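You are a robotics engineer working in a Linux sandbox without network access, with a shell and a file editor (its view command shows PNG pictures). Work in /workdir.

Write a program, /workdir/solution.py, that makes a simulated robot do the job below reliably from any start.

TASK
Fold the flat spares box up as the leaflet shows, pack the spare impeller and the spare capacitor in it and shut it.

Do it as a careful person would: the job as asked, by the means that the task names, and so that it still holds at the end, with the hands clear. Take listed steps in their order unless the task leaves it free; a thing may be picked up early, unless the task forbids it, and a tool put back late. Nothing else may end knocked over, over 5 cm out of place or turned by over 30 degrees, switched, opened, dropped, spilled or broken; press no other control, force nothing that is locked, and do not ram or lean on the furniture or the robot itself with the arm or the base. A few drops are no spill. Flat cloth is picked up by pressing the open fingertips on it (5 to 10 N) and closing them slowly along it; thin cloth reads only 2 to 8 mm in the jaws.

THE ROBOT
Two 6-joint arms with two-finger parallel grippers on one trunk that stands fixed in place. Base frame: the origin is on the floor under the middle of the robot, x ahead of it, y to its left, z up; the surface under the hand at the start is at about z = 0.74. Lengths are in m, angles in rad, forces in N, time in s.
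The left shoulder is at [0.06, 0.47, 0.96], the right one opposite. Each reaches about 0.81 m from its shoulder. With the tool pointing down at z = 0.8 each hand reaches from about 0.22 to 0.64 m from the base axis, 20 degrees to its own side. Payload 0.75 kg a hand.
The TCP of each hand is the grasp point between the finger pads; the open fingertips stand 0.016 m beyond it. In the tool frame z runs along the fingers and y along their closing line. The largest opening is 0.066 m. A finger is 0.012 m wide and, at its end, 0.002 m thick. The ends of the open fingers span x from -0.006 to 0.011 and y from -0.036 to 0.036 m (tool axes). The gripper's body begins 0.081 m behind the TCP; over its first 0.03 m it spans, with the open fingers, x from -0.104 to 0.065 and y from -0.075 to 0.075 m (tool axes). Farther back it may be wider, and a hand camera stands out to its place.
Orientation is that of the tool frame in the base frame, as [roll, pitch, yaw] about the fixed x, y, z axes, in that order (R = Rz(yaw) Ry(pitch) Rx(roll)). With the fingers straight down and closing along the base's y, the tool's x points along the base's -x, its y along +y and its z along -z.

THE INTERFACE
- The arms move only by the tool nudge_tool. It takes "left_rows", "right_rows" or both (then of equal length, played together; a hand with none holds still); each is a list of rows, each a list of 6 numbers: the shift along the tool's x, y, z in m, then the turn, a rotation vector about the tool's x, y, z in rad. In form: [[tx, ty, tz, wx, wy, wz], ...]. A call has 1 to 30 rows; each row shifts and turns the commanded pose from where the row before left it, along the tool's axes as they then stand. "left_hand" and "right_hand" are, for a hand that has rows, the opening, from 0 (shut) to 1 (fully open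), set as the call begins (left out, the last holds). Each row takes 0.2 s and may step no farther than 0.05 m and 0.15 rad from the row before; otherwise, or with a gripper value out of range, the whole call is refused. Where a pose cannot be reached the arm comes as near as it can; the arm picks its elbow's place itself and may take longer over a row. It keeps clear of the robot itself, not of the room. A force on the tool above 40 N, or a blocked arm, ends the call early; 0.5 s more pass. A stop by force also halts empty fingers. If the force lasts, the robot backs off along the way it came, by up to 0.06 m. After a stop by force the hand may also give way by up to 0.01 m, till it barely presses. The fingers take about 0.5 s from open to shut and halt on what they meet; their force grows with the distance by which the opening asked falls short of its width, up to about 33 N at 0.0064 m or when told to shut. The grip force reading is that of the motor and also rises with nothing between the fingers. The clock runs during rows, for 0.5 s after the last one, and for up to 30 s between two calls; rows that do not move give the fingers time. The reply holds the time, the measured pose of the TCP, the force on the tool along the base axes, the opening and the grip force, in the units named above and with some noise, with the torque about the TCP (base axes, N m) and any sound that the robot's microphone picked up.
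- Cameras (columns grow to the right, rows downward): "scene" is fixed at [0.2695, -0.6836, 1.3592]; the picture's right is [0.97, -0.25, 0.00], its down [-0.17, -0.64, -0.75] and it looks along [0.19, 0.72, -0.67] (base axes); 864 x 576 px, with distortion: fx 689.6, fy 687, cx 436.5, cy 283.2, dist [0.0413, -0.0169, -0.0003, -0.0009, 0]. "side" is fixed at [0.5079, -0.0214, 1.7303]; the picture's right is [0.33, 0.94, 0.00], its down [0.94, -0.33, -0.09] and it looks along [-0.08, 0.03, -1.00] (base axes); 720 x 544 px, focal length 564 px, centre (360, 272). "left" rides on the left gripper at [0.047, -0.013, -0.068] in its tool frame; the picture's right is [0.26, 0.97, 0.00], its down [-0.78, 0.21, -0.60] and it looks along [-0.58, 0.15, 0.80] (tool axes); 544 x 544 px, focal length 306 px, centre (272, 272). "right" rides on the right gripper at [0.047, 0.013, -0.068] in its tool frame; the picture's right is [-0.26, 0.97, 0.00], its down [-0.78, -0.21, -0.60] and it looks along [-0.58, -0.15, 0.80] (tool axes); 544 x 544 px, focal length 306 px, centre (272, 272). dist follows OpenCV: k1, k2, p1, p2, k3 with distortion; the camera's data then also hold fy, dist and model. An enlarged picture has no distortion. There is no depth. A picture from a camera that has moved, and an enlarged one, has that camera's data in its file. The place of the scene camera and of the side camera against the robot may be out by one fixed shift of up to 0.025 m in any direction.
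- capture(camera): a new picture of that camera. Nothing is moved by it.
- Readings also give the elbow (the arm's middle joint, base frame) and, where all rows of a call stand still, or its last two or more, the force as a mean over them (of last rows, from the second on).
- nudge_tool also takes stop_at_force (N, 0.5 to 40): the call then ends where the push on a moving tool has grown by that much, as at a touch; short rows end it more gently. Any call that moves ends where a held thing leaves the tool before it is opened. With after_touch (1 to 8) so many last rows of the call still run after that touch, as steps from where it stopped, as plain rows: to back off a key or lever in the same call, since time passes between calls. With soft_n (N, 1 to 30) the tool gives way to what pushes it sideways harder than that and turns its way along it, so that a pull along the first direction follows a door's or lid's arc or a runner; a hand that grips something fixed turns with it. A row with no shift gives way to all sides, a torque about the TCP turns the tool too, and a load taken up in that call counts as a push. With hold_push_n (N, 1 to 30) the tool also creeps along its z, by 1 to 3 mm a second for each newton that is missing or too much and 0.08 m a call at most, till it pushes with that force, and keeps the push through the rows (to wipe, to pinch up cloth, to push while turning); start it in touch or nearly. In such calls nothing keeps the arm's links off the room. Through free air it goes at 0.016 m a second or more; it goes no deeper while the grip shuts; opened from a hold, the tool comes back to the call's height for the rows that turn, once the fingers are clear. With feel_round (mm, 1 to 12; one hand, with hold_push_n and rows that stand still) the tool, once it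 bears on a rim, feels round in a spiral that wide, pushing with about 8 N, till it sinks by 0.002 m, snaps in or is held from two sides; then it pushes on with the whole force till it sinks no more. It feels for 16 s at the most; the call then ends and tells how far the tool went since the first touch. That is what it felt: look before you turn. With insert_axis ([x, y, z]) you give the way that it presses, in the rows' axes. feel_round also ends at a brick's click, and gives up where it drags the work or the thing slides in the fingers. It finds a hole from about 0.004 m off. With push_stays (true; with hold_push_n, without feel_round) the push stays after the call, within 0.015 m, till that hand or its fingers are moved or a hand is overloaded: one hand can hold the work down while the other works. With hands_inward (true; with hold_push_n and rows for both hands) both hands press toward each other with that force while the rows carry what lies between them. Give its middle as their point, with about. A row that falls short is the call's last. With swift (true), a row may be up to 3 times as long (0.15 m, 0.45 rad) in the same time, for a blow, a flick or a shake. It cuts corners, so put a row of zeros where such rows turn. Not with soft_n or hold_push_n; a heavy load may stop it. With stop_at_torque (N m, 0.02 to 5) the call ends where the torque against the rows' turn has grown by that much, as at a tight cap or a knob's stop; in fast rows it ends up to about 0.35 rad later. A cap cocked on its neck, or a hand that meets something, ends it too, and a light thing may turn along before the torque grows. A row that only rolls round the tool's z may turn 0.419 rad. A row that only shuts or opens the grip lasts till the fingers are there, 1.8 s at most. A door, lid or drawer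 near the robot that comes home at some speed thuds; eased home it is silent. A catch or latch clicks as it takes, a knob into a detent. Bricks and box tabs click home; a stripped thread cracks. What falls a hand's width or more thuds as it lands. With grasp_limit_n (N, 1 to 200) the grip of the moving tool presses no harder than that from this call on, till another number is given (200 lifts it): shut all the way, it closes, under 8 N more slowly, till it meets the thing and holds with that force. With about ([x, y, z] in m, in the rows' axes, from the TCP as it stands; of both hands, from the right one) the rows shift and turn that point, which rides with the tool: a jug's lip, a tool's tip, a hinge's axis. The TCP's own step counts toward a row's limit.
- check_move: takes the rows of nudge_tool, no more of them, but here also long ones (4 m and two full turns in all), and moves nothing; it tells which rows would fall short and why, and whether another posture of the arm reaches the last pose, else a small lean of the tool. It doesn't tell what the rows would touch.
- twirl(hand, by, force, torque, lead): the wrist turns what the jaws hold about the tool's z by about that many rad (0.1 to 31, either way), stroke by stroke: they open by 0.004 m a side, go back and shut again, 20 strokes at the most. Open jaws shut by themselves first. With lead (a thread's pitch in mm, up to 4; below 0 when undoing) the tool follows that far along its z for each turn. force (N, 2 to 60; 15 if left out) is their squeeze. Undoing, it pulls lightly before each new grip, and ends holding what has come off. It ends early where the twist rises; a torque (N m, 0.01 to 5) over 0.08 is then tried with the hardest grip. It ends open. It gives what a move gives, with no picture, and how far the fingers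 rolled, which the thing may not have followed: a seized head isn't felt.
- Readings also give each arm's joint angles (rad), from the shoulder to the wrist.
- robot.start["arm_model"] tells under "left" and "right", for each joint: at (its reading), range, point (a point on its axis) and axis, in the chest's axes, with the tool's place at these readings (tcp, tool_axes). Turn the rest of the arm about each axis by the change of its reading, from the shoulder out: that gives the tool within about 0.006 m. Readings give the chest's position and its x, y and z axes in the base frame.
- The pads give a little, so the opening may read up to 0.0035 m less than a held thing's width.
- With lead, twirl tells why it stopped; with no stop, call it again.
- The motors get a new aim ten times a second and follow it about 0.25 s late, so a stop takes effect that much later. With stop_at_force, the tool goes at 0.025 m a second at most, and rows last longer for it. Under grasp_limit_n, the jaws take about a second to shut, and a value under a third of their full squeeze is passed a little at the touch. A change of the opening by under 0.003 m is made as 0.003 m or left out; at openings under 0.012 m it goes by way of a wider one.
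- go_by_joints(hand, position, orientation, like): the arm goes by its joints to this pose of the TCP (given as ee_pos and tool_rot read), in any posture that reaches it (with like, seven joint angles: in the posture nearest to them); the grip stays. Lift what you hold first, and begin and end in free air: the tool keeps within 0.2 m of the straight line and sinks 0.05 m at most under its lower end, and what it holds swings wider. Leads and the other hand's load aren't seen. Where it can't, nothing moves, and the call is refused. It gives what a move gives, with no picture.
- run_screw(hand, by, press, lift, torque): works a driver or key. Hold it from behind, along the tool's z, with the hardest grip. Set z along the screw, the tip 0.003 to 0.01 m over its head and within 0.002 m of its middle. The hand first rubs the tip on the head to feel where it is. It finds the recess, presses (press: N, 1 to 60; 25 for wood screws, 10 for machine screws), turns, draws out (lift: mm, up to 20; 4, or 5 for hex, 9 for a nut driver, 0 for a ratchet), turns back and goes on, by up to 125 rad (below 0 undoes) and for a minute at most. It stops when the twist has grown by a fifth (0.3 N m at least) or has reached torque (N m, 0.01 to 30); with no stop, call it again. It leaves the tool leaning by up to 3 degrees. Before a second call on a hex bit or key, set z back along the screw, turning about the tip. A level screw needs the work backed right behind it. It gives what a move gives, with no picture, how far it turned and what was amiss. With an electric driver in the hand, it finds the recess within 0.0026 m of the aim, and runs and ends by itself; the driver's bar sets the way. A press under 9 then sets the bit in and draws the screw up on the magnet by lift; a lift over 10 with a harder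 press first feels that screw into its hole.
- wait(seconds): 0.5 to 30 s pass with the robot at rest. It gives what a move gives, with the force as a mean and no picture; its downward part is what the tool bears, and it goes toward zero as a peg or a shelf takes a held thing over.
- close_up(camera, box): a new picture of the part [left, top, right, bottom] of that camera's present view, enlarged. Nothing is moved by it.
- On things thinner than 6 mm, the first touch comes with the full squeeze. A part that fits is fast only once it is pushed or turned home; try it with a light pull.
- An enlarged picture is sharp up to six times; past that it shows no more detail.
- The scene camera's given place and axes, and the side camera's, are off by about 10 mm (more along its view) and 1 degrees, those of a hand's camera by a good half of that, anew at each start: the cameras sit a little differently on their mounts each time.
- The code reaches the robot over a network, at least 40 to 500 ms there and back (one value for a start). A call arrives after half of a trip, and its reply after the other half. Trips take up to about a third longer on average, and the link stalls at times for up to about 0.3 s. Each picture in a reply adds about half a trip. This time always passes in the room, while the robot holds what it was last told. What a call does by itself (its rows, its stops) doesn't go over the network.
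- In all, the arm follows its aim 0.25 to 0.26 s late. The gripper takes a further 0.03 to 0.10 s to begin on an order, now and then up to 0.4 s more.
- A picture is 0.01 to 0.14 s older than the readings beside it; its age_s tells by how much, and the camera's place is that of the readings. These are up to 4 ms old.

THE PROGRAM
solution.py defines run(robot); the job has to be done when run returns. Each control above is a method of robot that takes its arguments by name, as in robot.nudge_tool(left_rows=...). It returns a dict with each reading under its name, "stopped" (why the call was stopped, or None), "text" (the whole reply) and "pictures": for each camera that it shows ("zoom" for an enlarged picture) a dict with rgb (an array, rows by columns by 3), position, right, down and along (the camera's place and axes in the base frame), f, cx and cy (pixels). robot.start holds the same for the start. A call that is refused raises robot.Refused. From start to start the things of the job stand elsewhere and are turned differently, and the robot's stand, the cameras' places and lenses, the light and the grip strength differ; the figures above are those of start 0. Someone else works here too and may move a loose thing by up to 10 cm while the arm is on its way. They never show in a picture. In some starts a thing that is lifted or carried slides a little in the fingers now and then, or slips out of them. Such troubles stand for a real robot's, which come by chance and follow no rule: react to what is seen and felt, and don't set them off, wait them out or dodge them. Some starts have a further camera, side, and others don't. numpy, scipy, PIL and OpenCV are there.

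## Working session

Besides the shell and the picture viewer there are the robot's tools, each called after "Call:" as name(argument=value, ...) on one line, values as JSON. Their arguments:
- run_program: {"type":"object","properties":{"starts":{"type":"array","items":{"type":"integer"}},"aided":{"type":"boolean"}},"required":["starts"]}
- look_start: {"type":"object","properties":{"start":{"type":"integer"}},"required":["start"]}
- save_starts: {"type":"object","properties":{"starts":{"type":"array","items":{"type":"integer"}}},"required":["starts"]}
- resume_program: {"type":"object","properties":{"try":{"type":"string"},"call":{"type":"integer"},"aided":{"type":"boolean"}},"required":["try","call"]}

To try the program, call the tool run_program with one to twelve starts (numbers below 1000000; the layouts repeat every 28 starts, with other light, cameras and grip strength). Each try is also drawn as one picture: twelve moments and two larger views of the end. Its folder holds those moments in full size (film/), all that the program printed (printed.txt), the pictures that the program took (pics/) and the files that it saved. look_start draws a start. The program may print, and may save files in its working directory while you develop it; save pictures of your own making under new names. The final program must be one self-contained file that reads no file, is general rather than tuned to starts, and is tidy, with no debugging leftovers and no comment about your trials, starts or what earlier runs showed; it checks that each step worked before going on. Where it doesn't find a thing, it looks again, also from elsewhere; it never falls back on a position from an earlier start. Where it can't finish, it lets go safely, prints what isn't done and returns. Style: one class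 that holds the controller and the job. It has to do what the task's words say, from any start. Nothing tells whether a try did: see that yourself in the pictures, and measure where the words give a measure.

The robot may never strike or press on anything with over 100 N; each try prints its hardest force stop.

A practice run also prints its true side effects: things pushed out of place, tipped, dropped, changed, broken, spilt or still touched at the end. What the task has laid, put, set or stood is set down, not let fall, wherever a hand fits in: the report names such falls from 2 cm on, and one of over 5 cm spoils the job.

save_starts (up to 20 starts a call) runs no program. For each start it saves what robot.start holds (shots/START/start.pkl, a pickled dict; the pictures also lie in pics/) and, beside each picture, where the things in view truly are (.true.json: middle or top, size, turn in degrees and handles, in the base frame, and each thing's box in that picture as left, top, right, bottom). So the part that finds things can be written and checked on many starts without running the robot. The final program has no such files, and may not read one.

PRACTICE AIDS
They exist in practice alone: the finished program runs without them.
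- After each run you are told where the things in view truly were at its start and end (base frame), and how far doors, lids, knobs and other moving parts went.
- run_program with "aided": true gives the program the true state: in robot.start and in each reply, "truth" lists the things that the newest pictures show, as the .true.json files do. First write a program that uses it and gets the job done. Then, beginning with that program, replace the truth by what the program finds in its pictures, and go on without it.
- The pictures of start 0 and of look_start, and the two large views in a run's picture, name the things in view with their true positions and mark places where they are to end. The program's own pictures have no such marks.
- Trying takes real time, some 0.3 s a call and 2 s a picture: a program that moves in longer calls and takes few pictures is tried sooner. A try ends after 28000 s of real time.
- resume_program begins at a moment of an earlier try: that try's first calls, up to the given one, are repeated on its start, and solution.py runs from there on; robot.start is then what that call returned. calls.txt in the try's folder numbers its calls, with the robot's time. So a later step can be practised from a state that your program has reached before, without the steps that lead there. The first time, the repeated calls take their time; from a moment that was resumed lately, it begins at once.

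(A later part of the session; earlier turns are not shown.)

Call:
run_program(starts=[1024,1029,1034,1017,1009,1010,1013,1014,1015,1016,1018,1025], aided=false)

```text
start 1024: the program ran to its end; ended at 1017 s after 582 calls; force stops 0; side effects: none; picture: runs/094_start1024/film.png
truly, at the start (base frame, m): flat spares box middle [0.416, 0.01, 0.741], turned 3.0 degrees; spare impeller middle [0.376, -0.29, 0.752], turned 26.0 degrees; flat spares box inside top [0.416, 0.012, 0.743], turned 3.0 degrees; spare capacitor middle [0.625, 0.237, 0.752], turned -154.0 degrees; flat spares box left front ear middle [0.302, -0.099, 0.741], turned to -0.0 degrees (shut 90.0, open 0.0); flat spares box inner wall middle [0.425, -0.143, 0.741], turned to 0.0 degrees (shut 90.0, open 0.0); flat spares box wall top middle [0.424, -0.117, 0.741], turned to -0.0 degrees (shut 90.0, open 0.0); flat spares box front wall middle [0.422, -0.09, 0.741], turned to -0.0 degrees (shut 90.0, open 0.0); flat spares box left side middle [0.296, 0.003, 0.741], turned to 0.0 degrees (shut 90.0, open 0.0); flat spares box right front ear middle [0.542, -0.085, 0.741], turned to -0.0 degrees (shut 90.0, open 0.0); flat spares box left back ear middle [0.29, 0.102, 0.741], turned to 0.0 degrees (shut 90.0, open 0.0); flat spares box right side middle [0.536, 0.017, 0.741], turned to 0.0 degrees (shut 90.0, open 0.0); flat spares box back wall middle [0.41, 0.11, 0.741], turned to -0.0 degrees (shut 90.0, open 0.0)
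truly, at the end (base frame, m): flat spares box middle [0.387, -0.09, 0.741], turned -1.0 degrees; spare impeller middle [0.416, -0.093, 0.755], turned 28.0 degrees; flat spares box inside top [0.387, -0.089, 0.743], turned -1.0 degrees; spare capacitor middle [0.328, -0.092, 0.755], turned -2.0 degrees; flat spares box wall top middle [0.386, -0.164, 0.789], turned to 85.7 degrees (shut 90.0, open 0.0); flat spares box left front ear middle [0.318, -0.162, 0.765], turned to 89.6 degrees (shut 90.0, open 0.0); flat spares box front wall middle [0.386, -0.167, 0.765], turned to 89.4 degrees (shut 90.0, open 0.0); flat spares box inner wall middle [0.386, -0.16, 0.766], turned to 93.6 degrees (shut 90.0, open 0.0); flat spares box lid flap middle [0.386, -0.156, 0.765], turned to 85.3 degrees (shut 90.0, open 0.0); flat spares box right front ear middle [0.453, -0.165, 0.765], turned to 89.6 degrees (shut 90.0, open 0.0); flat spares box lid middle [0.387, -0.083, 0.786], turned to 94.1 degrees (shut 90.0, open 0.0); flat spares box left side middle [0.291, -0.088, 0.765], turned to 89.5 degrees (shut 90.0, open 0.0); flat spares box left lid wing middle [0.296, -0.084, 0.769], turned to 93.6 degrees (shut 90.0, open 0.0); flat spares box right lid wing middle [0.476, -0.087, 0.769], turned to 100.5 degrees (shut 90.0, open 0.0); flat spares box right side middle [0.484, -0.092, 0.765], turned to 89.5 degrees (shut 90.0, open 0.0); flat spares box left back ear middle [0.318, -0.015, 0.765], turned to 89.4 degrees (shut 90.0, open 0.0)
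truly, parts that move: flat spares box left front ear turns from 90 (shut) to 0 (open) degrees: -0 at the start, -52.8 to 159.9 on the way, 89.6 at the end; flat spares box inner wall turns from 90 (shut) to 0 (open) degrees: 0 at the start, 0 to 109.4 on the way, 93.6 at the end; flat spares box wall top turns from 90 (shut) to 0 (open) degrees: -0 at the start, -0 to 98.7 on the way, 85.7 at the end; flat spares box front wall turns from 90 (shut) to 0 (open) degrees: -0 at the start, -0 to 90.7 on the way, 89.4 at the end; flat spares box left side turns from 90 (shut) to 0 (open) degrees: 0 at the start, -1.2 to 152.8 on the way, 89.5 at the end; flat spares box right front ear turns from 90 (shut) to 0 (open) degrees: -0 at the start, -72.1 to 159.1 on the way, 89.6 at the end; flat spares box left back ear turns from 90 (shut) to 0 (open) degrees: 0 at the start, -52.8 to 159.5 on the way, 89.4 at the end; flat spares box right side turns from 90 (shut) to 0 (open) degrees: 0 at the start, -1.1 to 158.8 on the way, 89.5 at the end
The box is folded, packed and shut.

start 1029: the program ran to its end; ended at 954 s after 607 calls; force stops 0; side effects: none; picture: runs/094_start1029/film.png
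truly, at the start (base frame, m): flat spares box middle [0.434, 0.031, 0.741], turned 157.0 degrees; spare impeller middle [0.533, -0.337, 0.752], turned 160.0 degrees; flat spares box inside top [0.433, 0.03, 0.743], turned 157.0 degrees; spare capacitor middle [0.66, 0.15, 0.752], turned 101.0 degrees; flat spares box lid middle [0.356, -0.148, 0.741], turned to 0.0 degrees (shut 90.0, open 0.0); flat spares box lid flap middle [0.32, -0.231, 0.741], turned to 0.0 degrees (shut 90.0, open 0.0); flat spares box right lid wing middle [0.254, -0.107, 0.741], turned to 0.0 degrees (shut 90.0, open 0.0); flat spares box back wall middle [0.394, -0.061, 0.741], turned to -0.0 degrees (shut 90.0, open 0.0); flat spares box left lid wing middle [0.456, -0.194, 0.741], turned to 0.0 degrees (shut 90.0, open 0.0); flat spares box right back ear middle [0.284, -0.013, 0.741], turned to 0.0 degrees (shut 90.0, open 0.0); flat spares box left back ear middle [0.504, -0.108, 0.741], turned to 0.0 degrees (shut 90.0, open 0.0); flat spares box right side middle [0.323, 0.079, 0.741], turned to 0.0 degrees (shut 90.0, open 0.0); flat spares box left side middle [0.544, -0.016, 0.741], turned to 0.0 degrees (shut 90.0, open 0.0)
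truly, at the end (base frame, m): flat spares box middle [0.394, 0.089, 0.741], turned -179.0 degrees; spare impeller middle [0.36, 0.087, 0.755], turned 167.0 degrees; flat spares box inside top [0.394, 0.088, 0.743], turned -179.0 degrees; spare capacitor middle [0.453, 0.091, 0.755], turned 1.0 degrees; flat spares box wall top middle [0.393, 0.163, 0.789], turned to 86.2 degrees (shut 90.0, open 0.0); flat spares box right front ear middle [0.325, 0.162, 0.765], turned to 89.6 degrees (shut 90.0, open 0.0); flat spares box front wall middle [0.393, 0.166, 0.765], turned to 89.4 degrees (shut 90.0, open 0.0); flat spares box inner wall middle [0.393, 0.159, 0.766], turned to 92.9 degrees (shut 90.0, open 0.0); flat spares box lid flap middle [0.393, 0.155, 0.765], turned to 85.4 degrees (shut 90.0, open 0.0); flat spares box left front ear middle [0.46, 0.164, 0.765], turned to 89.6 degrees (shut 90.0, open 0.0); flat spares box lid middle [0.394, 0.082, 0.786], turned to 94.2 degrees (shut 90.0, open 0.0); flat spares box right side middle [0.297, 0.088, 0.765], turned to 89.5 degrees (shut 90.0, open 0.0); flat spares box right lid wing middle [0.303, 0.084, 0.768], turned to 93.0 degrees (shut 90.0, open 0.0); flat spares box left lid wing middle [0.483, 0.086, 0.769], turned to 98.2 degrees (shut 90.0, open 0.0); flat spares box left side middle [0.49, 0.09, 0.765], turned to 89.5 degrees (shut 90.0, open 0.0); flat spares box right back ear middle [0.324, 0.015, 0.765], turned to 89.4 degrees (shut 90.0, open 0.0)
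truly, parts that move: flat spares box lid turns from 90 (shut) to 0 (open) degrees: 0 at the start, -0.6 to 94.2 on the way, 94.2 at the end; flat spares box lid flap turns from 90 (shut) to 0 (open) degrees: 0 at the start, 0 to 105.6 on the way, 85.4 at the end; flat spares box right lid wing turns from 90 (shut) to 0 (open) degrees: 0 at the start, 0 to 160.9 on the way, 93 at the end; flat spares box back wall turns from 90 (shut) to 0 (open) degrees: -0 at the start, -1.8 to 90.5 on the way, 87.5 at the end; flat spares box left lid wing turns from 90 (shut) to 0 (open) degrees: 0 at the start, 0 to 169.5 on the way, 98.2 at the end; flat spares box right back ear turns from 90 (shut) to 0 (open) degrees: 0 at the start, -56.7 to 158.9 on the way, 89.4 at the end; flat spares box left back ear turns from 90 (shut) to 0 (open) degrees: 0 at the start, -66 to 159.5 on the way, 89.4 at the end; flat spares box right side turns from 90 (shut) to 0 (open) degrees: 0 at the start, -0.9 to 154 on the way, 89.5 at the end
The box is folded, packed and shut.

start 1034: the program ran to its end; ended at 1155 s after 602 calls; force stops 0; side effects: none; picture: runs/094_start1034/film.png
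truly, at the start (base frame, m): flat spares box middle [0.461, 0.03, 0.741], turned 2.0 degrees; spare impeller middle [0.611, -0.293, 0.752], turned -74.0 degrees; flat spares box inside top [0.461, 0.031, 0.743], turned 2.0 degrees; spare capacitor middle [0.643, 0.341, 0.752], turned 113.0 degrees; flat spares box left front ear middle [0.346, -0.078, 0.741], turned to -0.0 degrees (shut 90.0, open 0.0); flat spares box wall top middle [0.467, -0.097, 0.741], turned to -0.0 degrees (shut 90.0, open 0.0); flat spares box inner wall middle [0.468, -0.124, 0.741], turned to 0.0 degrees (shut 90.0, open 0.0); flat spares box front wall middle [0.465, -0.071, 0.741], turned to -0.0 degrees (shut 90.0, open 0.0); flat spares box left side middle [0.341, 0.024, 0.741], turned to 0.0 degrees (shut 90.0, open 0.0); flat spares box left back ear middle [0.337, 0.124, 0.741], turned to 0.0 degrees (shut 90.0, open 0.0); flat spares box right front ear middle [0.585, -0.067, 0.741], turned to -0.0 degrees (shut 90.0, open 0.0); flat spares box back wall middle [0.457, 0.13, 0.741], turned to -0.0 degrees (shut 90.0, open 0.0); flat spares box right side middle [0.581, 0.035, 0.741], turned to 0.0 degrees (shut 90.0, open 0.0); flat spares box left lid wing middle [0.343, 0.223, 0.741], turned to 0.0 degrees (shut 90.0, open 0.0); flat spares box right back ear middle [0.577, 0.134, 0.741], turned to 0.0 degrees (shut 90.0, open 0.0); flat spares box lid middle [0.453, 0.225, 0.741], turned to 0.0 degrees (shut 90.0, open 0.0)
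truly, at the end (base frame, m): flat spares box middle [0.399, -0.087, 0.741], turned 0.0 degrees; spare impeller middle [0.428, -0.089, 0.755], turned -73.0 degrees; flat spares box inside top [0.399, -0.086, 0.743], turned 0.0 degrees; spare capacitor middle [0.341, -0.093, 0.755], turned -179.0 degrees; flat spares box wall top middle [0.399, -0.161, 0.789], turned to 86.4 degrees (shut 90.0, open 0.0); flat spares box left front ear middle [0.332, -0.161, 0.765], turned to 89.6 degrees (shut 90.0, open 0.0); flat spares box front wall middle [0.399, -0.164, 0.765], turned to 89.4 degrees (shut 90.0, open 0.0); flat spares box inner wall middle [0.399, -0.157, 0.766], turned to 93.2 degrees (shut 90.0, open 0.0); flat spares box lid flap middle [0.399, -0.153, 0.766], turned to 85.2 degrees (shut 90.0, open 0.0); flat spares box right front ear middle [0.467, -0.16, 0.765], turned to 89.6 degrees (shut 90.0, open 0.0); flat spares box lid middle [0.399, -0.08, 0.787], turned to 93.8 degrees (shut 90.0, open 0.0); flat spares box left side middle [0.302, -0.088, 0.765], turned to 89.4 degrees (shut 90.0, open 0.0); flat spares box left lid wing middle [0.308, -0.084, 0.769], turned to 93.9 degrees (shut 90.0, open 0.0); flat spares box right lid wing middle [0.487, -0.082, 0.769], turned to 100.2 degrees (shut 90.0, open 0.0); flat spares box right side middle [0.495, -0.087, 0.765], turned to 89.4 degrees (shut 90.0, open 0.0); flat spares box left back ear middle [0.328, -0.015, 0.765], turned to 89.4 degrees (shut 90.0, open 0.0)
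truly, parts that move: flat spares box left front ear turns from 90 (shut) to 0 (open) degrees: -0 at the start, -50.4 to 159.9 on the way, 89.6 at the end; flat spares box wall top turns from 90 (shut) to 0 (open) degrees: -0 at the start, -0 to 98.6 on the way, 86.4 at the end; flat spares box inner wall turns from 90 (shut) to 0 (open) degrees: 0 at the start, 0 to 109.2 on the way, 93.2 at the end; flat spares box front wall turns from 90 (shut) to 0 (open) degrees: -0 at the start, -0 to 90.7 on the way, 89.4 at the end; flat spares box left side turns from 90 (shut) to 0 (open) degrees: 0 at the start, -0.4 to 152.1 on the way, 89.4 at the end; flat spares box left back ear turns from 90 (shut) to 0 (open) degrees: 0 at the start, -50.3 to 159.2 on the way, 89.4 at the end; flat spares box right front ear turns from 90 (shut) to 0 (open) degrees: -0 at the start, -70.8 to 158.4 on the way, 89.6 at the end; flat spares box back wall turns from 90 (shut) to 0 (open) degrees: -0 at the start, -3 to 90.5 on the way, 87.4 at the end
The box is folded, packed and shut.

start 1017: the program ran to its end; ended at 1028 s after 592 calls; force stops 0; side effects: none; picture: runs/094_start1017/film.png
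truly, at the start (base frame, m): flat spares box middle [0.43, 0.058, 0.741], turned -11.0 degrees; spare impeller middle [0.461, -0.271, 0.752], turned 53.0 degrees; flat spares box inside top [0.431, 0.059, 0.743], turned -11.0 degrees; spare capacitor middle [0.647, 0.339, 0.752], turned 23.0 degrees; flat spares box left back ear middle [0.333, 0.179, 0.741], turned to 0.0 degrees (shut 90.0, open 0.0); flat spares box left lid wing middle [0.362, 0.274, 0.741], turned to 0.0 degrees (shut 90.0, open 0.0); flat spares box back wall middle [0.45, 0.156, 0.741], turned to -0.0 degrees (shut 90.0, open 0.0); flat spares box lid middle [0.469, 0.249, 0.741], turned to 0.0 degrees (shut 90.0, open 0.0); flat spares box left side middle [0.313, 0.081, 0.741], turned to 0.0 degrees (shut 90.0, open 0.0); flat spares box inner wall middle [0.4, -0.093, 0.741], turned to 0.0 degrees (shut 90.0, open 0.0); flat spares box wall top middle [0.405, -0.067, 0.741], turned to -0.0 degrees (shut 90.0, open 0.0); flat spares box left front ear middle [0.293, -0.019, 0.741], turned to -0.0 degrees (shut 90.0, open 0.0); flat spares box front wall middle [0.411, -0.041, 0.741], turned to -0.0 degrees (shut 90.0, open 0.0); flat spares box lid flap middle [0.487, 0.338, 0.741], turned to 0.0 degrees (shut 90.0, open 0.0); flat spares box right back ear middle [0.568, 0.132, 0.741], turned to 0.0 degrees (shut 90.0, open 0.0); flat spares box right lid wing middle [0.577, 0.23, 0.741], turned to 0.0 degrees (shut 90.0, open 0.0)
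truly, at the end (base frame, m): flat spares box middle [0.394, -0.087, 0.741], turned 0.0 degrees; spare impeller middle [0.417, -0.091, 0.755], turned -127.0 degrees; flat spares box inside top [0.394, -0.085, 0.743], turned 0.0 degrees; spare capacitor middle [0.335, -0.092, 0.755], turned -180.0 degrees; flat spares box wall top middle [0.394, -0.161, 0.789], turned to 85.6 degrees (shut 90.0, open 0.0); flat spares box left front ear middle [0.327, -0.161, 0.765], turned to 89.6 degrees (shut 90.0, open 0.0); flat spares box front wall middle [0.394, -0.164, 0.765], turned to 89.4 degrees (shut 90.0, open 0.0); flat spares box inner wall middle [0.394, -0.157, 0.766], turned to 93.5 degrees (shut 90.0, open 0.0); flat spares box lid flap middle [0.394, -0.152, 0.766], turned to 85.6 degrees (shut 90.0, open 0.0); flat spares box right front ear middle [0.462, -0.161, 0.765], turned to 89.6 degrees (shut 90.0, open 0.0); flat spares box lid middle [0.394, -0.08, 0.787], turned to 94.0 degrees (shut 90.0, open 0.0); flat spares box left side middle [0.298, -0.087, 0.765], turned to 89.7 degrees (shut 90.0, open 0.0); flat spares box left lid wing middle [0.304, -0.083, 0.769], turned to 96.3 degrees (shut 90.0, open 0.0); flat spares box right lid wing middle [0.483, -0.083, 0.769], turned to 100.3 degrees (shut 90.0, open 0.0); flat spares box right side middle [0.491, -0.087, 0.765], turned to 89.4 degrees (shut 90.0, open 0.0); flat spares box left back ear middle [0.324, -0.014, 0.765], turned to 89.4 degrees (shut 90.0, open 0.0)
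truly, parts that move: flat spares box left back ear turns from 90 (shut) to 0 (open) degrees: 0 at the start, -53.8 to 159.5 on the way, 89.4 at the end; flat spares box left lid wing turns from 90 (shut) to 0 (open) degrees: 0 at the start, 0 to 164.4 on the way, 96.3 at the end; flat spares box back wall turns from 90 (shut) to 0 (open) degrees: -0 at the start, -2 to 90.5 on the way, 87.5 at the end; flat spares box lid turns from 90 (shut) to 0 (open) degrees: 0 at the start, -0.7 to 94 on the way, 94 at the end; flat spares box left side turns from 90 (shut) to 0 (open) degrees: 0 at the start, -0.9 to 153.1 on the way, 89.7 at the end; flat spares box inner wall turns from 90 (shut) to 0 (open) degrees: 0 at the start, 0 to 109.6 on the way, 93.5 at the end; flat spares box wall top turns from 90 (shut) to 0 (open) degrees: -0 at the start, -0 to 98.7 on the way, 85.6 at the end; flat spares box left front ear turns from 90 (shut) to 0 (open) degrees: -0 at the start, -53.8 to 159.7 on the way, 89.6 at the end
The box is folded, packed and shut.

start 1009: the program ran to its end; ended at 1330 s after 641 calls; force stops 0; side effects: none; picture: runs/094_start1009/film.png
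truly, at the start (base frame, m): flat spares box middle [0.464, -0.022, 0.741], turned -12.0 degrees; spare impeller middle [0.411, -0.302, 0.752], turned 77.0 degrees; flat spares box inside top [0.464, -0.021, 0.743], turned -12.0 degrees; spare capacitor middle [0.381, 0.312, 0.752], turned 75.0 degrees; flat spares box left back ear middle [0.368, 0.101, 0.741], turned to 0.0 degrees (shut 90.0, open 0.0); flat spares box left lid wing middle [0.399, 0.195, 0.741], turned to 0.0 degrees (shut 90.0, open 0.0); flat spares box left front ear middle [0.325, -0.097, 0.741], turned to -0.0 degrees (shut 90.0, open 0.0); flat spares box left side middle [0.347, 0.004, 0.741], turned to 0.0 degrees (shut 90.0, open 0.0); flat spares box wall top middle [0.437, -0.146, 0.741], turned to -0.0 degrees (shut 90.0, open 0.0); flat spares box inner wall middle [0.431, -0.172, 0.741], turned to 0.0 degrees (shut 90.0, open 0.0); flat spares box front wall middle [0.442, -0.12, 0.741], turned to -0.0 degrees (shut 90.0, open 0.0); flat spares box back wall middle [0.485, 0.076, 0.741], turned to -0.0 degrees (shut 90.0, open 0.0); flat spares box lid middle [0.506, 0.168, 0.741], turned to 0.0 degrees (shut 90.0, open 0.0); flat spares box lid flap middle [0.525, 0.257, 0.741], turned to 0.0 degrees (shut 90.0, open 0.0); flat spares box right front ear middle [0.559, -0.148, 0.741], turned to -0.0 degrees (shut 90.0, open 0.0); flat spares box right side middle [0.581, -0.048, 0.741], turned to 0.0 degrees (shut 90.0, open 0.0)
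truly, at the end (base frame, m): flat spares box middle [0.396, -0.086, 0.741], turned 1.0 degrees; spare impeller middle [0.419, -0.083, 0.755], turned 75.0 degrees; flat spares box inside top [0.396, -0.084, 0.743], turned 1.0 degrees; spare capacitor middle [0.339, -0.089, 0.755], turned -179.0 degrees; flat spares box wall top middle [0.396, -0.16, 0.789], turned to 86.9 degrees (shut 90.0, open 0.0); flat spares box front wall middle [0.396, -0.163, 0.765], turned to 89.4 degrees (shut 90.0, open 0.0); flat spares box inner wall middle [0.396, -0.156, 0.766], turned to 92.3 degrees (shut 90.0, open 0.0); flat spares box lid flap middle [0.396, -0.151, 0.765], turned to 85.3 degrees (shut 90.0, open 0.0); flat spares box lid middle [0.396, -0.079, 0.786], turned to 94.4 degrees (shut 90.0, open 0.0); flat spares box left side middle [0.299, -0.087, 0.765], turned to 89.5 degrees (shut 90.0, open 0.0); flat spares box left lid wing middle [0.306, -0.082, 0.768], turned to 96.5 degrees (shut 90.0, open 0.0); flat spares box right lid wing middle [0.484, -0.081, 0.768], turned to 100.9 degrees (shut 90.0, open 0.0); flat spares box right side middle [0.492, -0.085, 0.765], turned to 89.5 degrees (shut 90.0, open 0.0); flat spares box left back ear middle [0.325, -0.013, 0.765], turned to 89.4 degrees (shut 90.0, open 0.0); flat spares box back wall middle [0.395, -0.009, 0.765], turned to 87.5 degrees (shut 90.0, open 0.0); flat spares box right back ear middle [0.465, -0.012, 0.765], turned to 89.4 degrees (shut 90.0, open 0.0)
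truly, parts that move: flat spares box left back ear turns from 90 (shut) to 0 (open) degrees: 0 at the start, -63.9 to 158.9 on the way, 89.4 at the end; flat spares box left lid wing turns from 90 (shut) to 0 (open) degrees: 0 at the start, 0 to 163.7 on the way, 96.5 at the end; flat spares box left front ear turns from 90 (shut) to 0 (open) degrees: -0 at the start, -63.9 to 158.2 on the way, 89.6 at the end; flat spares box left side turns from 90 (shut) to 0 (open) degrees: 0 at the start, -0.4 to 156.2 on the way, 89.5 at the end; flat spares box wall top turns from 90 (shut) to 0 (open) degrees: -0 at the start, -0 to 98.9 on the way, 86.9 at the end; flat spares box inner wall turns from 90 (shut) to 0 (open) degrees: 0 at the start, 0 to 113.4 on the way, 92.3 at the end; flat spares box front wall turns from 90 (shut) to 0 (open) degrees: -0 at the start, -0.1 to 90.9 on the way, 89.4 at the end; flat spares box back wall turns from 90 (shut) to 0 (open) degrees: -0 at the start, -0.7 to 90.5 on the way, 87.5 at the end
The box is folded, packed and shut.

start 1010: the program ran to its end; ended at 1026 s after 602 calls; force stops 0; side effects: none; picture: runs/094_start1010/film.png
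truly, at the start (base frame, m): flat spares box middle [0.444, -0.095, 0.741], turned 13.0 degrees; spare impeller middle [0.573, -0.442, 0.752], turned -121.0 degrees; flat spares box inside top [0.444, -0.093, 0.743], turned 13.0 degrees; spare capacitor middle [0.424, 0.295, 0.752], turned 20.0 degrees; flat spares box left front ear middle [0.351, -0.222, 0.741], turned to -0.0 degrees (shut 90.0, open 0.0); flat spares box inner wall middle [0.48, -0.245, 0.741], turned to 0.0 degrees (shut 90.0, open 0.0); flat spares box wall top middle [0.474, -0.219, 0.741], turned to -0.0 degrees (shut 90.0, open 0.0); flat spares box front wall middle [0.467, -0.193, 0.741], turned to -0.0 degrees (shut 90.0, open 0.0); flat spares box left lid wing middle [0.292, 0.073, 0.741], turned to 0.0 degrees (shut 90.0, open 0.0); flat spares box lid middle [0.4, 0.095, 0.741], turned to 0.0 degrees (shut 90.0, open 0.0); flat spares box left side middle [0.327, -0.123, 0.741], turned to 0.0 degrees (shut 90.0, open 0.0); flat spares box left back ear middle [0.305, -0.026, 0.741], turned to 0.0 degrees (shut 90.0, open 0.0); flat spares box back wall middle [0.421, 0.002, 0.741], turned to -0.0 degrees (shut 90.0, open 0.0); flat spares box lid flap middle [0.379, 0.183, 0.741], turned to 0.0 degrees (shut 90.0, open 0.0); flat spares box right lid wing middle [0.506, 0.123, 0.741], turned to 0.0 degrees (shut 90.0, open 0.0); flat spares box right back ear middle [0.538, 0.029, 0.741], turned to 0.0 degrees (shut 90.0, open 0.0)
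truly, at the end (base frame, m): flat spares box middle [0.392, -0.089, 0.741], turned -1.0 degrees; spare impeller middle [0.419, -0.092, 0.755], turned 3.0 degrees; flat spares box inside top [0.392, -0.087, 0.743], turned -1.0 degrees; spare capacitor middle [0.335, -0.088, 0.755], turned 179.0 degrees; flat spares box wall top middle [0.391, -0.162, 0.789], turned to 85.5 degrees (shut 90.0, open 0.0); flat spares box front wall middle [0.391, -0.166, 0.765], turned to 89.4 degrees (shut 90.0, open 0.0); flat spares box inner wall middle [0.391, -0.159, 0.766], turned to 93.6 degrees (shut 90.0, open 0.0); flat spares box lid flap middle [0.391, -0.154, 0.766], turned to 85.7 degrees (shut 90.0, open 0.0); flat spares box lid middle [0.392, -0.082, 0.787], turned to 94.0 degrees (shut 90.0, open 0.0); flat spares box left side middle [0.295, -0.088, 0.765], turned to 89.4 degrees (shut 90.0, open 0.0); flat spares box left lid wing middle [0.302, -0.083, 0.769], turned to 95.0 degrees (shut 90.0, open 0.0); flat spares box right lid wing middle [0.481, -0.085, 0.769], turned to 99.6 degrees (shut 90.0, open 0.0); flat spares box right side middle [0.489, -0.09, 0.765], turned to 89.5 degrees (shut 90.0, open 0.0); flat spares box left back ear middle [0.323, -0.015, 0.765], turned to 89.4 degrees (shut 90.0, open 0.0); flat spares box back wall middle [0.393, -0.011, 0.765], turned to 87.4 degrees (shut 90.0, open 0.0); flat spares box right back ear middle [0.463, -0.016, 0.765], turned to 89.4 degrees (shut 90.0, open 0.0)
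truly, parts that move: flat spares box left front ear turns from 90 (shut) to 0 (open) degrees: -0 at the start, -57.6 to 159.9 on the way, 89.6 at the end; flat spares box inner wall turns from 90 (shut) to 0 (open) degrees: 0 at the start, 0 to 109.9 on the way, 93.6 at the end; flat spares box wall top turns from 90 (shut) to 0 (open) degrees: -0 at the start, -0 to 98.8 on the way, 85.5 at the end; flat spares box front wall turns from 90 (shut) to 0 (open) degrees: -0 at the start, -0 to 90.8 on the way, 89.4 at the end; flat spares box left lid wing turns from 90 (shut) to 0 (open) degrees: 0 at the start, 0 to 164.2 on the way, 95 at the end; flat spares box lid turns from 90 (shut) to 0 (open) degrees: 0 at the start, -0.6 to 94 on the way, 94 at the end; flat spares box left side turns from 90 (shut) to 0 (open) degrees: 0 at the start, -0.5 to 154.2 on the way, 89.4 at the end; flat spares box left back ear turns from 90 (shut) to 0 (open) degrees: 0 at the start, -57.5 to 158.8 on the way, 89.4 at the end
The box is folded, packed and shut.

start 1013: the program ran to its end; ended at 945 s after 597 calls; force stops 0; side effects: none; picture: runs/094_start1013/film.png
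truly, at the start (base frame, m): flat spares box middle [0.387, -0.017, 0.741], turned -14.0 degrees; spare impeller middle [0.534, -0.287, 0.752], turned -124.0 degrees; flat spares box inside top [0.387, -0.015, 0.743], turned -14.0 degrees; spare capacitor middle [0.41, 0.456, 0.752], turned 113.0 degrees; flat spares box left lid wing middle [0.329, 0.202, 0.741], turned to 0.0 degrees (shut 90.0, open 0.0); flat spares box left back ear middle [0.295, 0.109, 0.741], turned to 0.0 degrees (shut 90.0, open 0.0); flat spares box lid middle [0.435, 0.172, 0.741], turned to 0.0 degrees (shut 90.0, open 0.0); flat spares box back wall middle [0.411, 0.08, 0.741], turned to -0.0 degrees (shut 90.0, open 0.0); flat spares box left side middle [0.27, 0.012, 0.741], turned to 0.0 degrees (shut 90.0, open 0.0); flat spares box lid flap middle [0.457, 0.26, 0.741], turned to 0.0 degrees (shut 90.0, open 0.0); flat spares box right lid wing middle [0.542, 0.148, 0.741], turned to 0.0 degrees (shut 90.0, open 0.0); flat spares box right back ear middle [0.527, 0.05, 0.741], turned to 0.0 degrees (shut 90.0, open 0.0); flat spares box left front ear middle [0.245, -0.087, 0.741], turned to -0.0 degrees (shut 90.0, open 0.0); flat spares box front wall middle [0.362, -0.114, 0.741], turned to -0.0 degrees (shut 90.0, open 0.0); flat spares box right side middle [0.503, -0.047, 0.741], turned to 0.0 degrees (shut 90.0, open 0.0); flat spares box wall top middle [0.355, -0.14, 0.741], turned to -0.0 degrees (shut 90.0, open 0.0)
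truly, at the end (base frame, m): flat spares box middle [0.393, -0.089, 0.741], turned -1.0 degrees; spare impeller middle [0.425, -0.096, 0.755], turned -123.0 degrees; flat spares box inside top [0.393, -0.087, 0.743], turned -1.0 degrees; spare capacitor middle [0.337, -0.087, 0.755], turned 179.0 degrees; flat spares box wall top middle [0.392, -0.162, 0.789], turned to 86.0 degrees (shut 90.0, open 0.0); flat spares box left front ear middle [0.324, -0.161, 0.765], turned to 89.6 degrees (shut 90.0, open 0.0); flat spares box front wall middle [0.392, -0.166, 0.765], turned to 89.4 degrees (shut 90.0, open 0.0); flat spares box inner wall middle [0.392, -0.159, 0.766], turned to 93.5 degrees (shut 90.0, open 0.0); flat spares box lid flap middle [0.392, -0.154, 0.764], turned to 84.4 degrees (shut 90.0, open 0.0); flat spares box lid middle [0.393, -0.082, 0.786], turned to 94.8 degrees (shut 90.0, open 0.0); flat spares box left side middle [0.297, -0.087, 0.765], turned to 89.6 degrees (shut 90.0, open 0.0); flat spares box left lid wing middle [0.302, -0.082, 0.768], turned to 93.5 degrees (shut 90.0, open 0.0); flat spares box right lid wing middle [0.483, -0.086, 0.768], turned to 97.5 degrees (shut 90.0, open 0.0); flat spares box right side middle [0.49, -0.09, 0.765], turned to 89.6 degrees (shut 90.0, open 0.0); flat spares box left back ear middle [0.324, -0.014, 0.765], turned to 89.4 degrees (shut 90.0, open 0.0); flat spares box back wall middle [0.395, -0.011, 0.765], turned to 87.5 degrees (shut 90.0, open 0.0)
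truly, parts that move: flat spares box left lid wing turns from 90 (shut) to 0 (open) degrees: 0 at the start, 0 to 162.2 on the way, 93.5 at the end; flat spares box left back ear turns from 90 (shut) to 0 (open) degrees: 0 at the start, -58 to 159.1 on the way, 89.4 at the end; flat spares box lid turns from 90 (shut) to 0 (open) degrees: 0 at the start, -0.6 to 94.8 on the way, 94.8 at the end; flat spares box back wall turns from 90 (shut) to 0 (open) degrees: -0 at the start, -1.3 to 90.5 on the way, 87.5 at the end; flat spares box left side turns from 90 (shut) to 0 (open) degrees: 0 at the start, -1.3 to 154.4 on the way, 89.6 at the end; flat spares box lid flap turns from 90 (shut) to 0 (open) degrees: 0 at the start, 0 to 108.5 on the way, 84.4 at the end; flat spares box right lid wing turns from 90 (shut) to 0 (open) degrees: 0 at the start, 0 to 168.5 on the way, 97.5 at the end; flat spares box right back ear turns from 90 (shut) to 0 (open) degrees: 0 at the start, -71.4 to 158.5 on the way, 89.4 at the end
The box is folded, packed and shut.

start 1014: the program ran to its end; ended at 975 s after 617 calls; force stops 0; side effects: none; picture: runs/094_start1014/film.png
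truly, at the start (base frame, m): flat spares box middle [0.483, -0.005, 0.741], turned -170.0 degrees; spare impeller middle [0.42, -0.425, 0.752], turned -51.0 degrees; flat spares box inside top [0.483, -0.007, 0.743], turned -170.0 degrees; spare capacitor middle [0.519, 0.259, 0.752], turned -82.0 degrees; flat spares box right front ear middle [0.348, 0.076, 0.741], turned to -0.0 degrees (shut 90.0, open 0.0); flat spares box right lid wing middle [0.407, -0.219, 0.741], turned to 0.0 degrees (shut 90.0, open 0.0); flat spares box wall top middle [0.462, 0.12, 0.741], turned to -0.0 degrees (shut 90.0, open 0.0); flat spares box inner wall middle [0.458, 0.146, 0.741], turned to 0.0 degrees (shut 90.0, open 0.0); flat spares box front wall middle [0.466, 0.094, 0.741], turned to -0.0 degrees (shut 90.0, open 0.0); flat spares box right back ear middle [0.381, -0.124, 0.741], turned to 0.0 degrees (shut 90.0, open 0.0); flat spares box right side middle [0.365, -0.025, 0.741], turned to 0.0 degrees (shut 90.0, open 0.0); flat spares box lid middle [0.515, -0.198, 0.741], turned to 0.0 degrees (shut 90.0, open 0.0); flat spares box lid flap middle [0.53, -0.287, 0.741], turned to 0.0 degrees (shut 90.0, open 0.0); flat spares box back wall middle [0.5, -0.104, 0.741], turned to -0.0 degrees (shut 90.0, open 0.0); flat spares box left front ear middle [0.585, 0.115, 0.741], turned to -0.0 degrees (shut 90.0, open 0.0); flat spares box left side middle [0.602, 0.014, 0.741], turned to 0.0 degrees (shut 90.0, open 0.0)
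truly, at the end (base frame, m): flat spares box middle [0.395, 0.092, 0.741], turned -178.0 degrees; flat spares box inside top [0.395, 0.091, 0.743], turned -178.0 degrees; flat spares box wall top middle [0.393, 0.166, 0.789], turned to 86.4 degrees (shut 90.0, open 0.0); flat spares box front wall middle [0.393, 0.169, 0.765], turned to 89.4 degrees (shut 90.0, open 0.0); flat spares box inner wall middle [0.393, 0.162, 0.766], turned to 92.8 degrees (shut 90.0, open 0.0); flat spares box lid flap middle [0.393, 0.158, 0.765], turned to 85.2 degrees (shut 90.0, open 0.0); flat spares box lid middle [0.395, 0.085, 0.786], turned to 94.4 degrees (shut 90.0, open 0.0); flat spares box right side middle [0.299, 0.089, 0.765], turned to 89.5 degrees (shut 90.0, open 0.0); flat spares box right lid wing middle [0.305, 0.085, 0.768], turned to 95.8 degrees (shut 90.0, open 0.0); flat spares box left lid wing middle [0.485, 0.09, 0.768], turned to 98.6 degrees (shut 90.0, open 0.0); flat spares box left side middle [0.492, 0.095, 0.765], turned to 89.5 degrees (shut 90.0, open 0.0); flat spares box right back ear middle [0.327, 0.017, 0.765], turned to 89.4 degrees (shut 90.0, open 0.0); flat spares box back wall middle [0.398, 0.015, 0.765], turned to 87.5 degrees (shut 90.0, open 0.0)
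truly, parts that move: flat spares box right front ear turns from 90 (shut) to 0 (open) degrees: -0 at the start, -59.7 to 159.6 on the way, 89.6 at the end; flat spares box right lid wing turns from 90 (shut) to 0 (open) degrees: 0 at the start, 0 to 163.8 on the way, 95.8 at the end; flat spares box wall top turns from 90 (shut) to 0 (open) degrees: -0 at the start, -0 to 98.7 on the way, 86.4 at the end; flat spares box inner wall turns from 90 (shut) to 0 (open) degrees: 0 at the start, 0 to 109.3 on the way, 92.8 at the end; flat spares box front wall turns from 90 (shut) to 0 (open) degrees: -0 at the start, -0 to 90.6 on the way, 89.4 at the end; flat spares box right back ear turns from 90 (shut) to 0 (open) degrees: 0 at the start, -59.6 to 159.9 on the way, 89.4 at the end; flat spares box right side turns from 90 (shut) to 0 (open) degrees: 0 at the start, -0.7 to 154.9 on the way, 89.5 at the end; flat spares box lid turns from 90 (shut) to 0 (open) degrees: 0 at the start, -0.6 to 94.4 on the way, 94.4 at the end
The box is folded, packed and shut.

start 1015: the program ran to its end; ended at 1006 s after 581 calls; force stops 0; side effects: none; picture: runs/094_start1015/film.png
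truly, at the start (base frame, m): flat spares box middle [0.376, -0.051, 0.741], turned 12.0 degrees; spare impeller middle [0.489, -0.36, 0.752], turned 1.0 degrees; flat spares box inside top [0.376, -0.05, 0.743], turned 12.0 degrees; spare capacitor middle [0.451, 0.333, 0.752], turned -134.0 degrees; flat spares box lid middle [0.336, 0.14, 0.741], turned to 0.0 degrees (shut 90.0, open 0.0); flat spares box right lid wing middle [0.443, 0.165, 0.741], turned to 0.0 degrees (shut 90.0, open 0.0); flat spares box lid flap middle [0.318, 0.228, 0.741], turned to 0.0 degrees (shut 90.0, open 0.0); flat spares box left front ear middle [0.279, -0.176, 0.741], turned to -0.0 degrees (shut 90.0, open 0.0); flat spares box front wall middle [0.397, -0.15, 0.741], turned to -0.0 degrees (shut 90.0, open 0.0); flat spares box left side middle [0.258, -0.076, 0.741], turned to 0.0 degrees (shut 90.0, open 0.0); flat spares box wall top middle [0.402, -0.176, 0.741], turned to -0.0 degrees (shut 90.0, open 0.0); flat spares box back wall middle [0.356, 0.047, 0.741], turned to -0.0 degrees (shut 90.0, open 0.0); flat spares box inner wall middle [0.407, -0.202, 0.741], turned to 0.0 degrees (shut 90.0, open 0.0); flat spares box right back ear middle [0.473, 0.071, 0.741], turned to 0.0 degrees (shut 90.0, open 0.0); flat spares box left lid wing middle [0.228, 0.12, 0.741], turned to 0.0 degrees (shut 90.0, open 0.0); flat spares box left back ear middle [0.238, 0.022, 0.741], turned to 0.0 degrees (shut 90.0, open 0.0)
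truly, at the end (base frame, m): flat spares box middle [0.39, -0.089, 0.741], turned -2.0 degrees; spare impeller middle [0.42, -0.089, 0.755], turned -179.0 degrees; flat spares box inside top [0.39, -0.087, 0.743], turned -2.0 degrees; spare capacitor middle [0.333, -0.09, 0.755], turned -1.0 degrees; flat spares box wall top middle [0.388, -0.162, 0.789], turned to 86.6 degrees (shut 90.0, open 0.0); flat spares box left front ear middle [0.321, -0.16, 0.765], turned to 89.6 degrees (shut 90.0, open 0.0); flat spares box front wall middle [0.388, -0.165, 0.765], turned to 89.4 degrees (shut 90.0, open 0.0); flat spares box inner wall middle [0.388, -0.158, 0.766], turned to 92.6 degrees (shut 90.0, open 0.0); flat spares box lid flap middle [0.388, -0.154, 0.764], turned to 85.2 degrees (shut 90.0, open 0.0); flat spares box right front ear middle [0.455, -0.164, 0.765], turned to 89.6 degrees (shut 90.0, open 0.0); flat spares box lid middle [0.39, -0.082, 0.786], turned to 94.4 degrees (shut 90.0, open 0.0); flat spares box left side middle [0.294, -0.086, 0.765], turned to 90.0 degrees (shut 90.0, open 0.0); flat spares box left lid wing middle [0.3, -0.081, 0.768], turned to 96.4 degrees (shut 90.0, open 0.0); flat spares box right lid wing middle [0.479, -0.087, 0.768], turned to 100.8 degrees (shut 90.0, open 0.0); flat spares box right side middle [0.487, -0.092, 0.765], turned to 89.7 degrees (shut 90.0, open 0.0); flat spares box left back ear middle [0.323, -0.013, 0.765], turned to 89.4 degrees (shut 90.0, open 0.0)
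truly, parts that move: flat spares box lid turns from 90 (shut) to 0 (open) degrees: 0 at the start, -0.7 to 94.4 on the way, 94.4 at the end; flat spares box right lid wing turns from 90 (shut) to 0 (open) degrees: 0 at the start, 0 to 172 on the way, 100.8 at the end; flat spares box lid flap turns from 90 (shut) to 0 (open) degrees: 0 at the start, 0 to 106 on the way, 85.2 at the end; flat spares box left front ear turns from 90 (shut) to 0 (open) degrees: -0 at the start, -58.3 to 159.6 on the way, 89.6 at the end; flat spares box front wall turns from 90 (shut) to 0 (open) degrees: -0 at the start, -0.1 to 90.9 on the way, 89.4 at the end; flat spares box left side turns from 90 (shut) to 0 (open) degrees: 0 at the start, -0.2 to 154.4 on the way, 90 at the end; flat spares box wall top turns from 90 (shut) to 0 (open) degrees: -0 at the start, -0 to 98.8 on the way, 86.6 at the end; flat spares box back wall turns from 90 (shut) to 0 (open) degrees: -0 at the start, -3.5 to 90.5 on the way, 87.5 at the end
The box is folded, packed and shut.

start 1016: the program ran to its end; ended at 1103 s after 603 calls; force stops 0; side effects: none; picture: runs/094_start1016/film.png
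truly, at the start (base frame, m): flat spares box middle [0.382, -0.096, 0.741], turned -17.0 degrees; spare impeller middle [0.52, -0.403, 0.752], turned -5.0 degrees; flat spares box inside top [0.383, -0.094, 0.743], turned -17.0 degrees; spare capacitor middle [0.372, 0.267, 0.752], turned -88.0 degrees; flat spares box left lid wing middle [0.336, 0.126, 0.741], turned to 0.0 degrees (shut 90.0, open 0.0); flat spares box left back ear middle [0.297, 0.035, 0.741], turned to 0.0 degrees (shut 90.0, open 0.0); flat spares box right front ear middle [0.466, -0.229, 0.741], turned to -0.0 degrees (shut 90.0, open 0.0); flat spares box lid middle [0.44, 0.091, 0.741], turned to 0.0 degrees (shut 90.0, open 0.0); flat spares box back wall middle [0.412, 0.0, 0.741], turned to -0.0 degrees (shut 90.0, open 0.0); flat spares box inner wall middle [0.337, -0.242, 0.741], turned to 0.0 degrees (shut 90.0, open 0.0); flat spares box wall top middle [0.345, -0.217, 0.741], turned to -0.0 degrees (shut 90.0, open 0.0); flat spares box front wall middle [0.352, -0.191, 0.741], turned to -0.0 degrees (shut 90.0, open 0.0); flat spares box lid flap middle [0.467, 0.177, 0.741], turned to 0.0 degrees (shut 90.0, open 0.0); flat spares box left side middle [0.267, -0.06, 0.741], turned to 0.0 degrees (shut 90.0, open 0.0); flat spares box right side middle [0.497, -0.131, 0.741], turned to 0.0 degrees (shut 90.0, open 0.0); flat spares box right lid wing middle [0.546, 0.061, 0.741], turned to 0.0 degrees (shut 90.0, open 0.0)
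truly, at the end (base frame, m): flat spares box middle [0.399, -0.088, 0.741], turned -1.0 degrees; flat spares box inside top [0.399, -0.086, 0.743], turned -1.0 degrees; flat spares box wall top middle [0.398, -0.161, 0.789], turned to 85.6 degrees (shut 90.0, open 0.0); flat spares box left front ear middle [0.33, -0.16, 0.765], turned to 89.6 degrees (shut 90.0, open 0.0); flat spares box front wall middle [0.398, -0.164, 0.765], turned to 89.4 degrees (shut 90.0, open 0.0); flat spares box inner wall middle [0.398, -0.157, 0.766], turned to 93.5 degrees (shut 90.0, open 0.0); flat spares box lid flap middle [0.398, -0.153, 0.765], turned to 85.4 degrees (shut 90.0, open 0.0); flat spares box lid middle [0.399, -0.08, 0.786], turned to 94.3 degrees (shut 90.0, open 0.0); flat spares box left side middle [0.302, -0.086, 0.765], turned to 89.5 degrees (shut 90.0, open 0.0); flat spares box left lid wing middle [0.308, -0.082, 0.768], turned to 95.3 degrees (shut 90.0, open 0.0); flat spares box right lid wing middle [0.488, -0.084, 0.769], turned to 99.4 degrees (shut 90.0, open 0.0); flat spares box right side middle [0.495, -0.089, 0.765], turned to 89.5 degrees (shut 90.0, open 0.0); flat spares box left back ear middle [0.33, -0.013, 0.765], turned to 89.4 degrees (shut 90.0, open 0.0); flat spares box back wall middle [0.4, -0.01, 0.765], turned to 87.5 degrees (shut 90.0, open 0.0)
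truly, parts that move: flat spares box left lid wing turns from 90 (shut) to 0 (open) degrees: 0 at the start, 0 to 164.4 on the way, 95.3 at the end; flat spares box left back ear turns from 90 (shut) to 0 (open) degrees: 0 at the start, -61.8 to 158.9 on the way, 89.4 at the end; flat spares box right front ear turns from 90 (shut) to 0 (open) degrees: -0 at the start, -71.3 to 159.4 on the way, 89.6 at the end; flat spares box lid turns from 90 (shut) to 0 (open) degrees: 0 at the start, -0.6 to 94.3 on the way, 94.3 at the end; flat spares box back wall turns from 90 (shut) to 0 (open) degrees: -0 at the start, -1.3 to 90.5 on the way, 87.5 at the end; flat spares box inner wall turns from 90 (shut) to 0 (open) degrees: 0 at the start, 0 to 109.3 on the way, 93.5 at the end; flat spares box wall top turns from 90 (shut) to 0 (open) degrees: -0 at the start, -0 to 98.8 on the way, 85.6 at the end; flat spares box front wall turns from 90 (shut) to 0 (open) degrees: -0 at the start, -0.1 to 91 on the way, 89.4 at the end
The box is folded, packed and shut.

start 1018: the program ran to its end; ended at 977 s after 607 calls; force stops 0; side effects: none; picture: runs/094_start1018/film.png
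truly, at the start (base frame, m): flat spares box middle [0.435, -0.127, 0.741], turned 16.0 degrees; spare impeller middle [0.487, -0.409, 0.752], turned 177.0 degrees; flat spares box inside top [0.435, -0.125, 0.743], turned 16.0 degrees; spare capacitor middle [0.385, 0.246, 0.752], turned 114.0 degrees; flat spares box left front ear middle [0.347, -0.258, 0.741], turned to -0.0 degrees (shut 90.0, open 0.0); flat spares box inner wall middle [0.477, -0.275, 0.741], turned to 0.0 degrees (shut 90.0, open 0.0); flat spares box wall top middle [0.469, -0.249, 0.741], turned to -0.0 degrees (shut 90.0, open 0.0); flat spares box front wall middle [0.462, -0.224, 0.741], turned to -0.0 degrees (shut 90.0, open 0.0); flat spares box left side middle [0.32, -0.159, 0.741], turned to 0.0 degrees (shut 90.0, open 0.0); flat spares box left lid wing middle [0.276, 0.034, 0.741], turned to 0.0 degrees (shut 90.0, open 0.0); flat spares box left back ear middle [0.293, -0.063, 0.741], turned to 0.0 degrees (shut 90.0, open 0.0); flat spares box lid middle [0.383, 0.061, 0.741], turned to 0.0 degrees (shut 90.0, open 0.0); flat spares box right front ear middle [0.578, -0.193, 0.741], turned to -0.0 degrees (shut 90.0, open 0.0); flat spares box back wall middle [0.408, -0.03, 0.741], turned to -0.0 degrees (shut 90.0, open 0.0); flat spares box lid flap middle [0.358, 0.148, 0.741], turned to 0.0 degrees (shut 90.0, open 0.0); flat spares box right lid wing middle [0.488, 0.094, 0.741], turned to 0.0 degrees (shut 90.0, open 0.0)
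truly, at the end (base frame, m): flat spares box middle [0.395, -0.08, 0.741], turned 0.0 degrees; spare impeller middle [0.424, -0.082, 0.755], turned 178.0 degrees; flat spares box inside top [0.395, -0.079, 0.743], turned 0.0 degrees; flat spares box wall top middle [0.396, -0.154, 0.789], turned to 87.4 degrees (shut 90.0, open 0.0); flat spares box left front ear middle [0.328, -0.154, 0.765], turned to 89.6 degrees (shut 90.0, open 0.0); flat spares box front wall middle [0.396, -0.157, 0.765], turned to 89.4 degrees (shut 90.0, open 0.0); flat spares box inner wall middle [0.396, -0.15, 0.766], turned to 91.7 degrees (shut 90.0, open 0.0); flat spares box lid flap middle [0.396, -0.146, 0.766], turned to 85.7 degrees (shut 90.0, open 0.0); flat spares box right front ear middle [0.463, -0.154, 0.765], turned to 89.6 degrees (shut 90.0, open 0.0); flat spares box lid middle [0.395, -0.073, 0.787], turned to 93.9 degrees (shut 90.0, open 0.0); flat spares box left side middle [0.299, -0.081, 0.765], turned to 89.8 degrees (shut 90.0, open 0.0); flat spares box left lid wing middle [0.305, -0.076, 0.769], turned to 94.0 degrees (shut 90.0, open 0.0); flat spares box right lid wing middle [0.484, -0.076, 0.769], turned to 100.3 degrees (shut 90.0, open 0.0); flat spares box right side middle [0.492, -0.08, 0.765], turned to 89.4 degrees (shut 90.0, open 0.0); flat spares box left back ear middle [0.325, -0.007, 0.765], turned to 89.4 degrees (shut 90.0, open 0.0); flat spares box back wall middle [0.395, -0.003, 0.765], turned to 87.4 degrees (shut 90.0, open 0.0)
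truly, parts that move: flat spares box left front ear turns from 90 (shut) to 0 (open) degrees: -0 at the start, -63.9 to 159.9 on the way, 89.6 at the end; flat spares box inner wall turns from 90 (shut) to 0 (open) degrees: 0 at the start, 0 to 109.3 on the way, 91.7 at the end; flat spares box wall top turns from 90 (shut) to 0 (open) degrees: -0 at the start, -0 to 98.7 on the way, 87.4 at the end; flat spares box front wall turns from 90 (shut) to 0 (open) degrees: -0 at the start, -0.1 to 90.8 on the way, 89.4 at the end; flat spares box left side turns from 90 (shut) to 0 (open) degrees: 0 at the start, -0.7 to 156.2 on the way, 89.8 at the end; flat spares box left lid wing turns from 90 (shut) to 0 (open) degrees: 0 at the start, 0 to 162.1 on the way, 94 at the end; flat spares box left back ear turns from 90 (shut) to 0 (open) degrees: 0 at the start, -63.8 to 160.1 on the way, 89.4 at the end; flat spares box lid turns from 90 (shut) to 0 (open) degrees: 0 at the start, -0.6 to 93.9 on the way, 93.9 at the end
The box is folded, packed and shut.

start 1025: the program ran to its end; ended at 928 s after 586 calls; force stops 0; side effects: none; picture: runs/094_start1025/film.png
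truly, at the start (base frame, m): flat spares box middle [0.374, 0.154, 0.741], turned 151.0 degrees; spare impeller middle [0.396, -0.276, 0.752], turned 127.0 degrees; flat spares box inside top [0.373, 0.153, 0.743], turned 151.0 degrees; spare capacitor middle [0.564, 0.296, 0.752], turned -162.0 degrees; flat spares box front wall middle [0.423, 0.242, 0.741], turned to -0.0 degrees (shut 90.0, open 0.0); flat spares box wall top middle [0.436, 0.265, 0.741], turned to -0.0 degrees (shut 90.0, open 0.0); flat spares box right front ear middle [0.319, 0.302, 0.741], turned to -0.0 degrees (shut 90.0, open 0.0); flat spares box right side middle [0.269, 0.212, 0.741], turned to 0.0 degrees (shut 90.0, open 0.0); flat spares box inner wall middle [0.449, 0.288, 0.741], turned to 0.0 degrees (shut 90.0, open 0.0); flat spares box back wall middle [0.326, 0.066, 0.741], turned to -0.0 degrees (shut 90.0, open 0.0); flat spares box right back ear middle [0.221, 0.125, 0.741], turned to 0.0 degrees (shut 90.0, open 0.0); flat spares box left front ear middle [0.529, 0.186, 0.741], turned to -0.0 degrees (shut 90.0, open 0.0); flat spares box left side middle [0.479, 0.096, 0.741], turned to 0.0 degrees (shut 90.0, open 0.0); flat spares box lid middle [0.28, -0.017, 0.741], turned to -0.0 degrees (shut 90.0, open 0.0); flat spares box lid flap middle [0.236, -0.096, 0.741], turned to 0.0 degrees (shut 90.0, open 0.0); flat spares box left back ear middle [0.431, 0.009, 0.741], turned to 0.0 degrees (shut 90.0, open 0.0)
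truly, at the end (base frame, m): flat spares box middle [0.397, 0.078, 0.741], turned -180.0 degrees; spare impeller middle [0.368, 0.085, 0.755], turned 136.0 degrees; flat spares box inside top [0.397, 0.076, 0.743], turned -180.0 degrees; flat spares box wall top middle [0.397, 0.151, 0.789], turned to 86.5 degrees (shut 90.0, open 0.0); flat spares box right front ear middle [0.329, 0.151, 0.765], turned to 89.6 degrees (shut 90.0, open 0.0); flat spares box front wall middle [0.397, 0.155, 0.765], turned to 89.4 degrees (shut 90.0, open 0.0); flat spares box inner wall middle [0.397, 0.148, 0.766], turned to 93.4 degrees (shut 90.0, open 0.0); flat spares box lid flap middle [0.397, 0.143, 0.764], turned to 84.1 degrees (shut 90.0, open 0.0); flat spares box left front ear middle [0.464, 0.151, 0.765], turned to 89.6 degrees (shut 90.0, open 0.0); flat spares box lid middle [0.397, 0.071, 0.786], turned to 94.6 degrees (shut 90.0, open 0.0); flat spares box right side middle [0.3, 0.077, 0.765], turned to 89.7 degrees (shut 90.0, open 0.0); flat spares box right lid wing middle [0.306, 0.073, 0.768], turned to 93.9 degrees (shut 90.0, open 0.0); flat spares box left lid wing middle [0.486, 0.073, 0.768], turned to 100.2 degrees (shut 90.0, open 0.0); flat spares box left side middle [0.493, 0.078, 0.765], turned to 90.6 degrees (shut 90.0, open 0.0); flat spares box right back ear middle [0.327, 0.004, 0.765], turned to 89.4 degrees (shut 90.0, open 0.0); flat spares box back wall middle [0.397, 0.0, 0.765], turned to 87.5 degrees (shut 90.0, open 0.0)
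truly, parts that move: flat spares box front wall turns from 90 (shut) to 0 (open) degrees: -0 at the start, -0.2 to 90.9 on the way, 89.4 at the end; flat spares box wall top turns from 90 (shut) to 0 (open) degrees: -0 at the start, -0 to 98.8 on the way, 86.5 at the end; flat spares box right front ear turns from 90 (shut) to 0 (open) degrees: -0 at the start, -63.3 to 159.5 on the way, 89.6 at the end; flat spares box right side turns from 90 (shut) to 0 (open) degrees: 0 at the start, -0.7 to 156.1 on the way, 89.7 at the end; flat spares box inner wall turns from 90 (shut) to 0 (open) degrees: 0 at the start, 0 to 109.6 on the way, 93.4 at the end; flat spares box back wall turns from 90 (shut) to 0 (open) degrees: -0 at the start, -1 to 90.5 on the way, 87.5 at the end; flat spares box right back ear turns from 90 (shut) to 0 (open) degrees: 0 at the start, -63.3 to 159.9 on the way, 89.4 at the end; flat spares box left front ear turns from 90 (shut) to 0 (open) degrees: -0 at the start, -75.4 to 157.1 on the way, 89.6 at the end
The box is folded, packed and shut.
```

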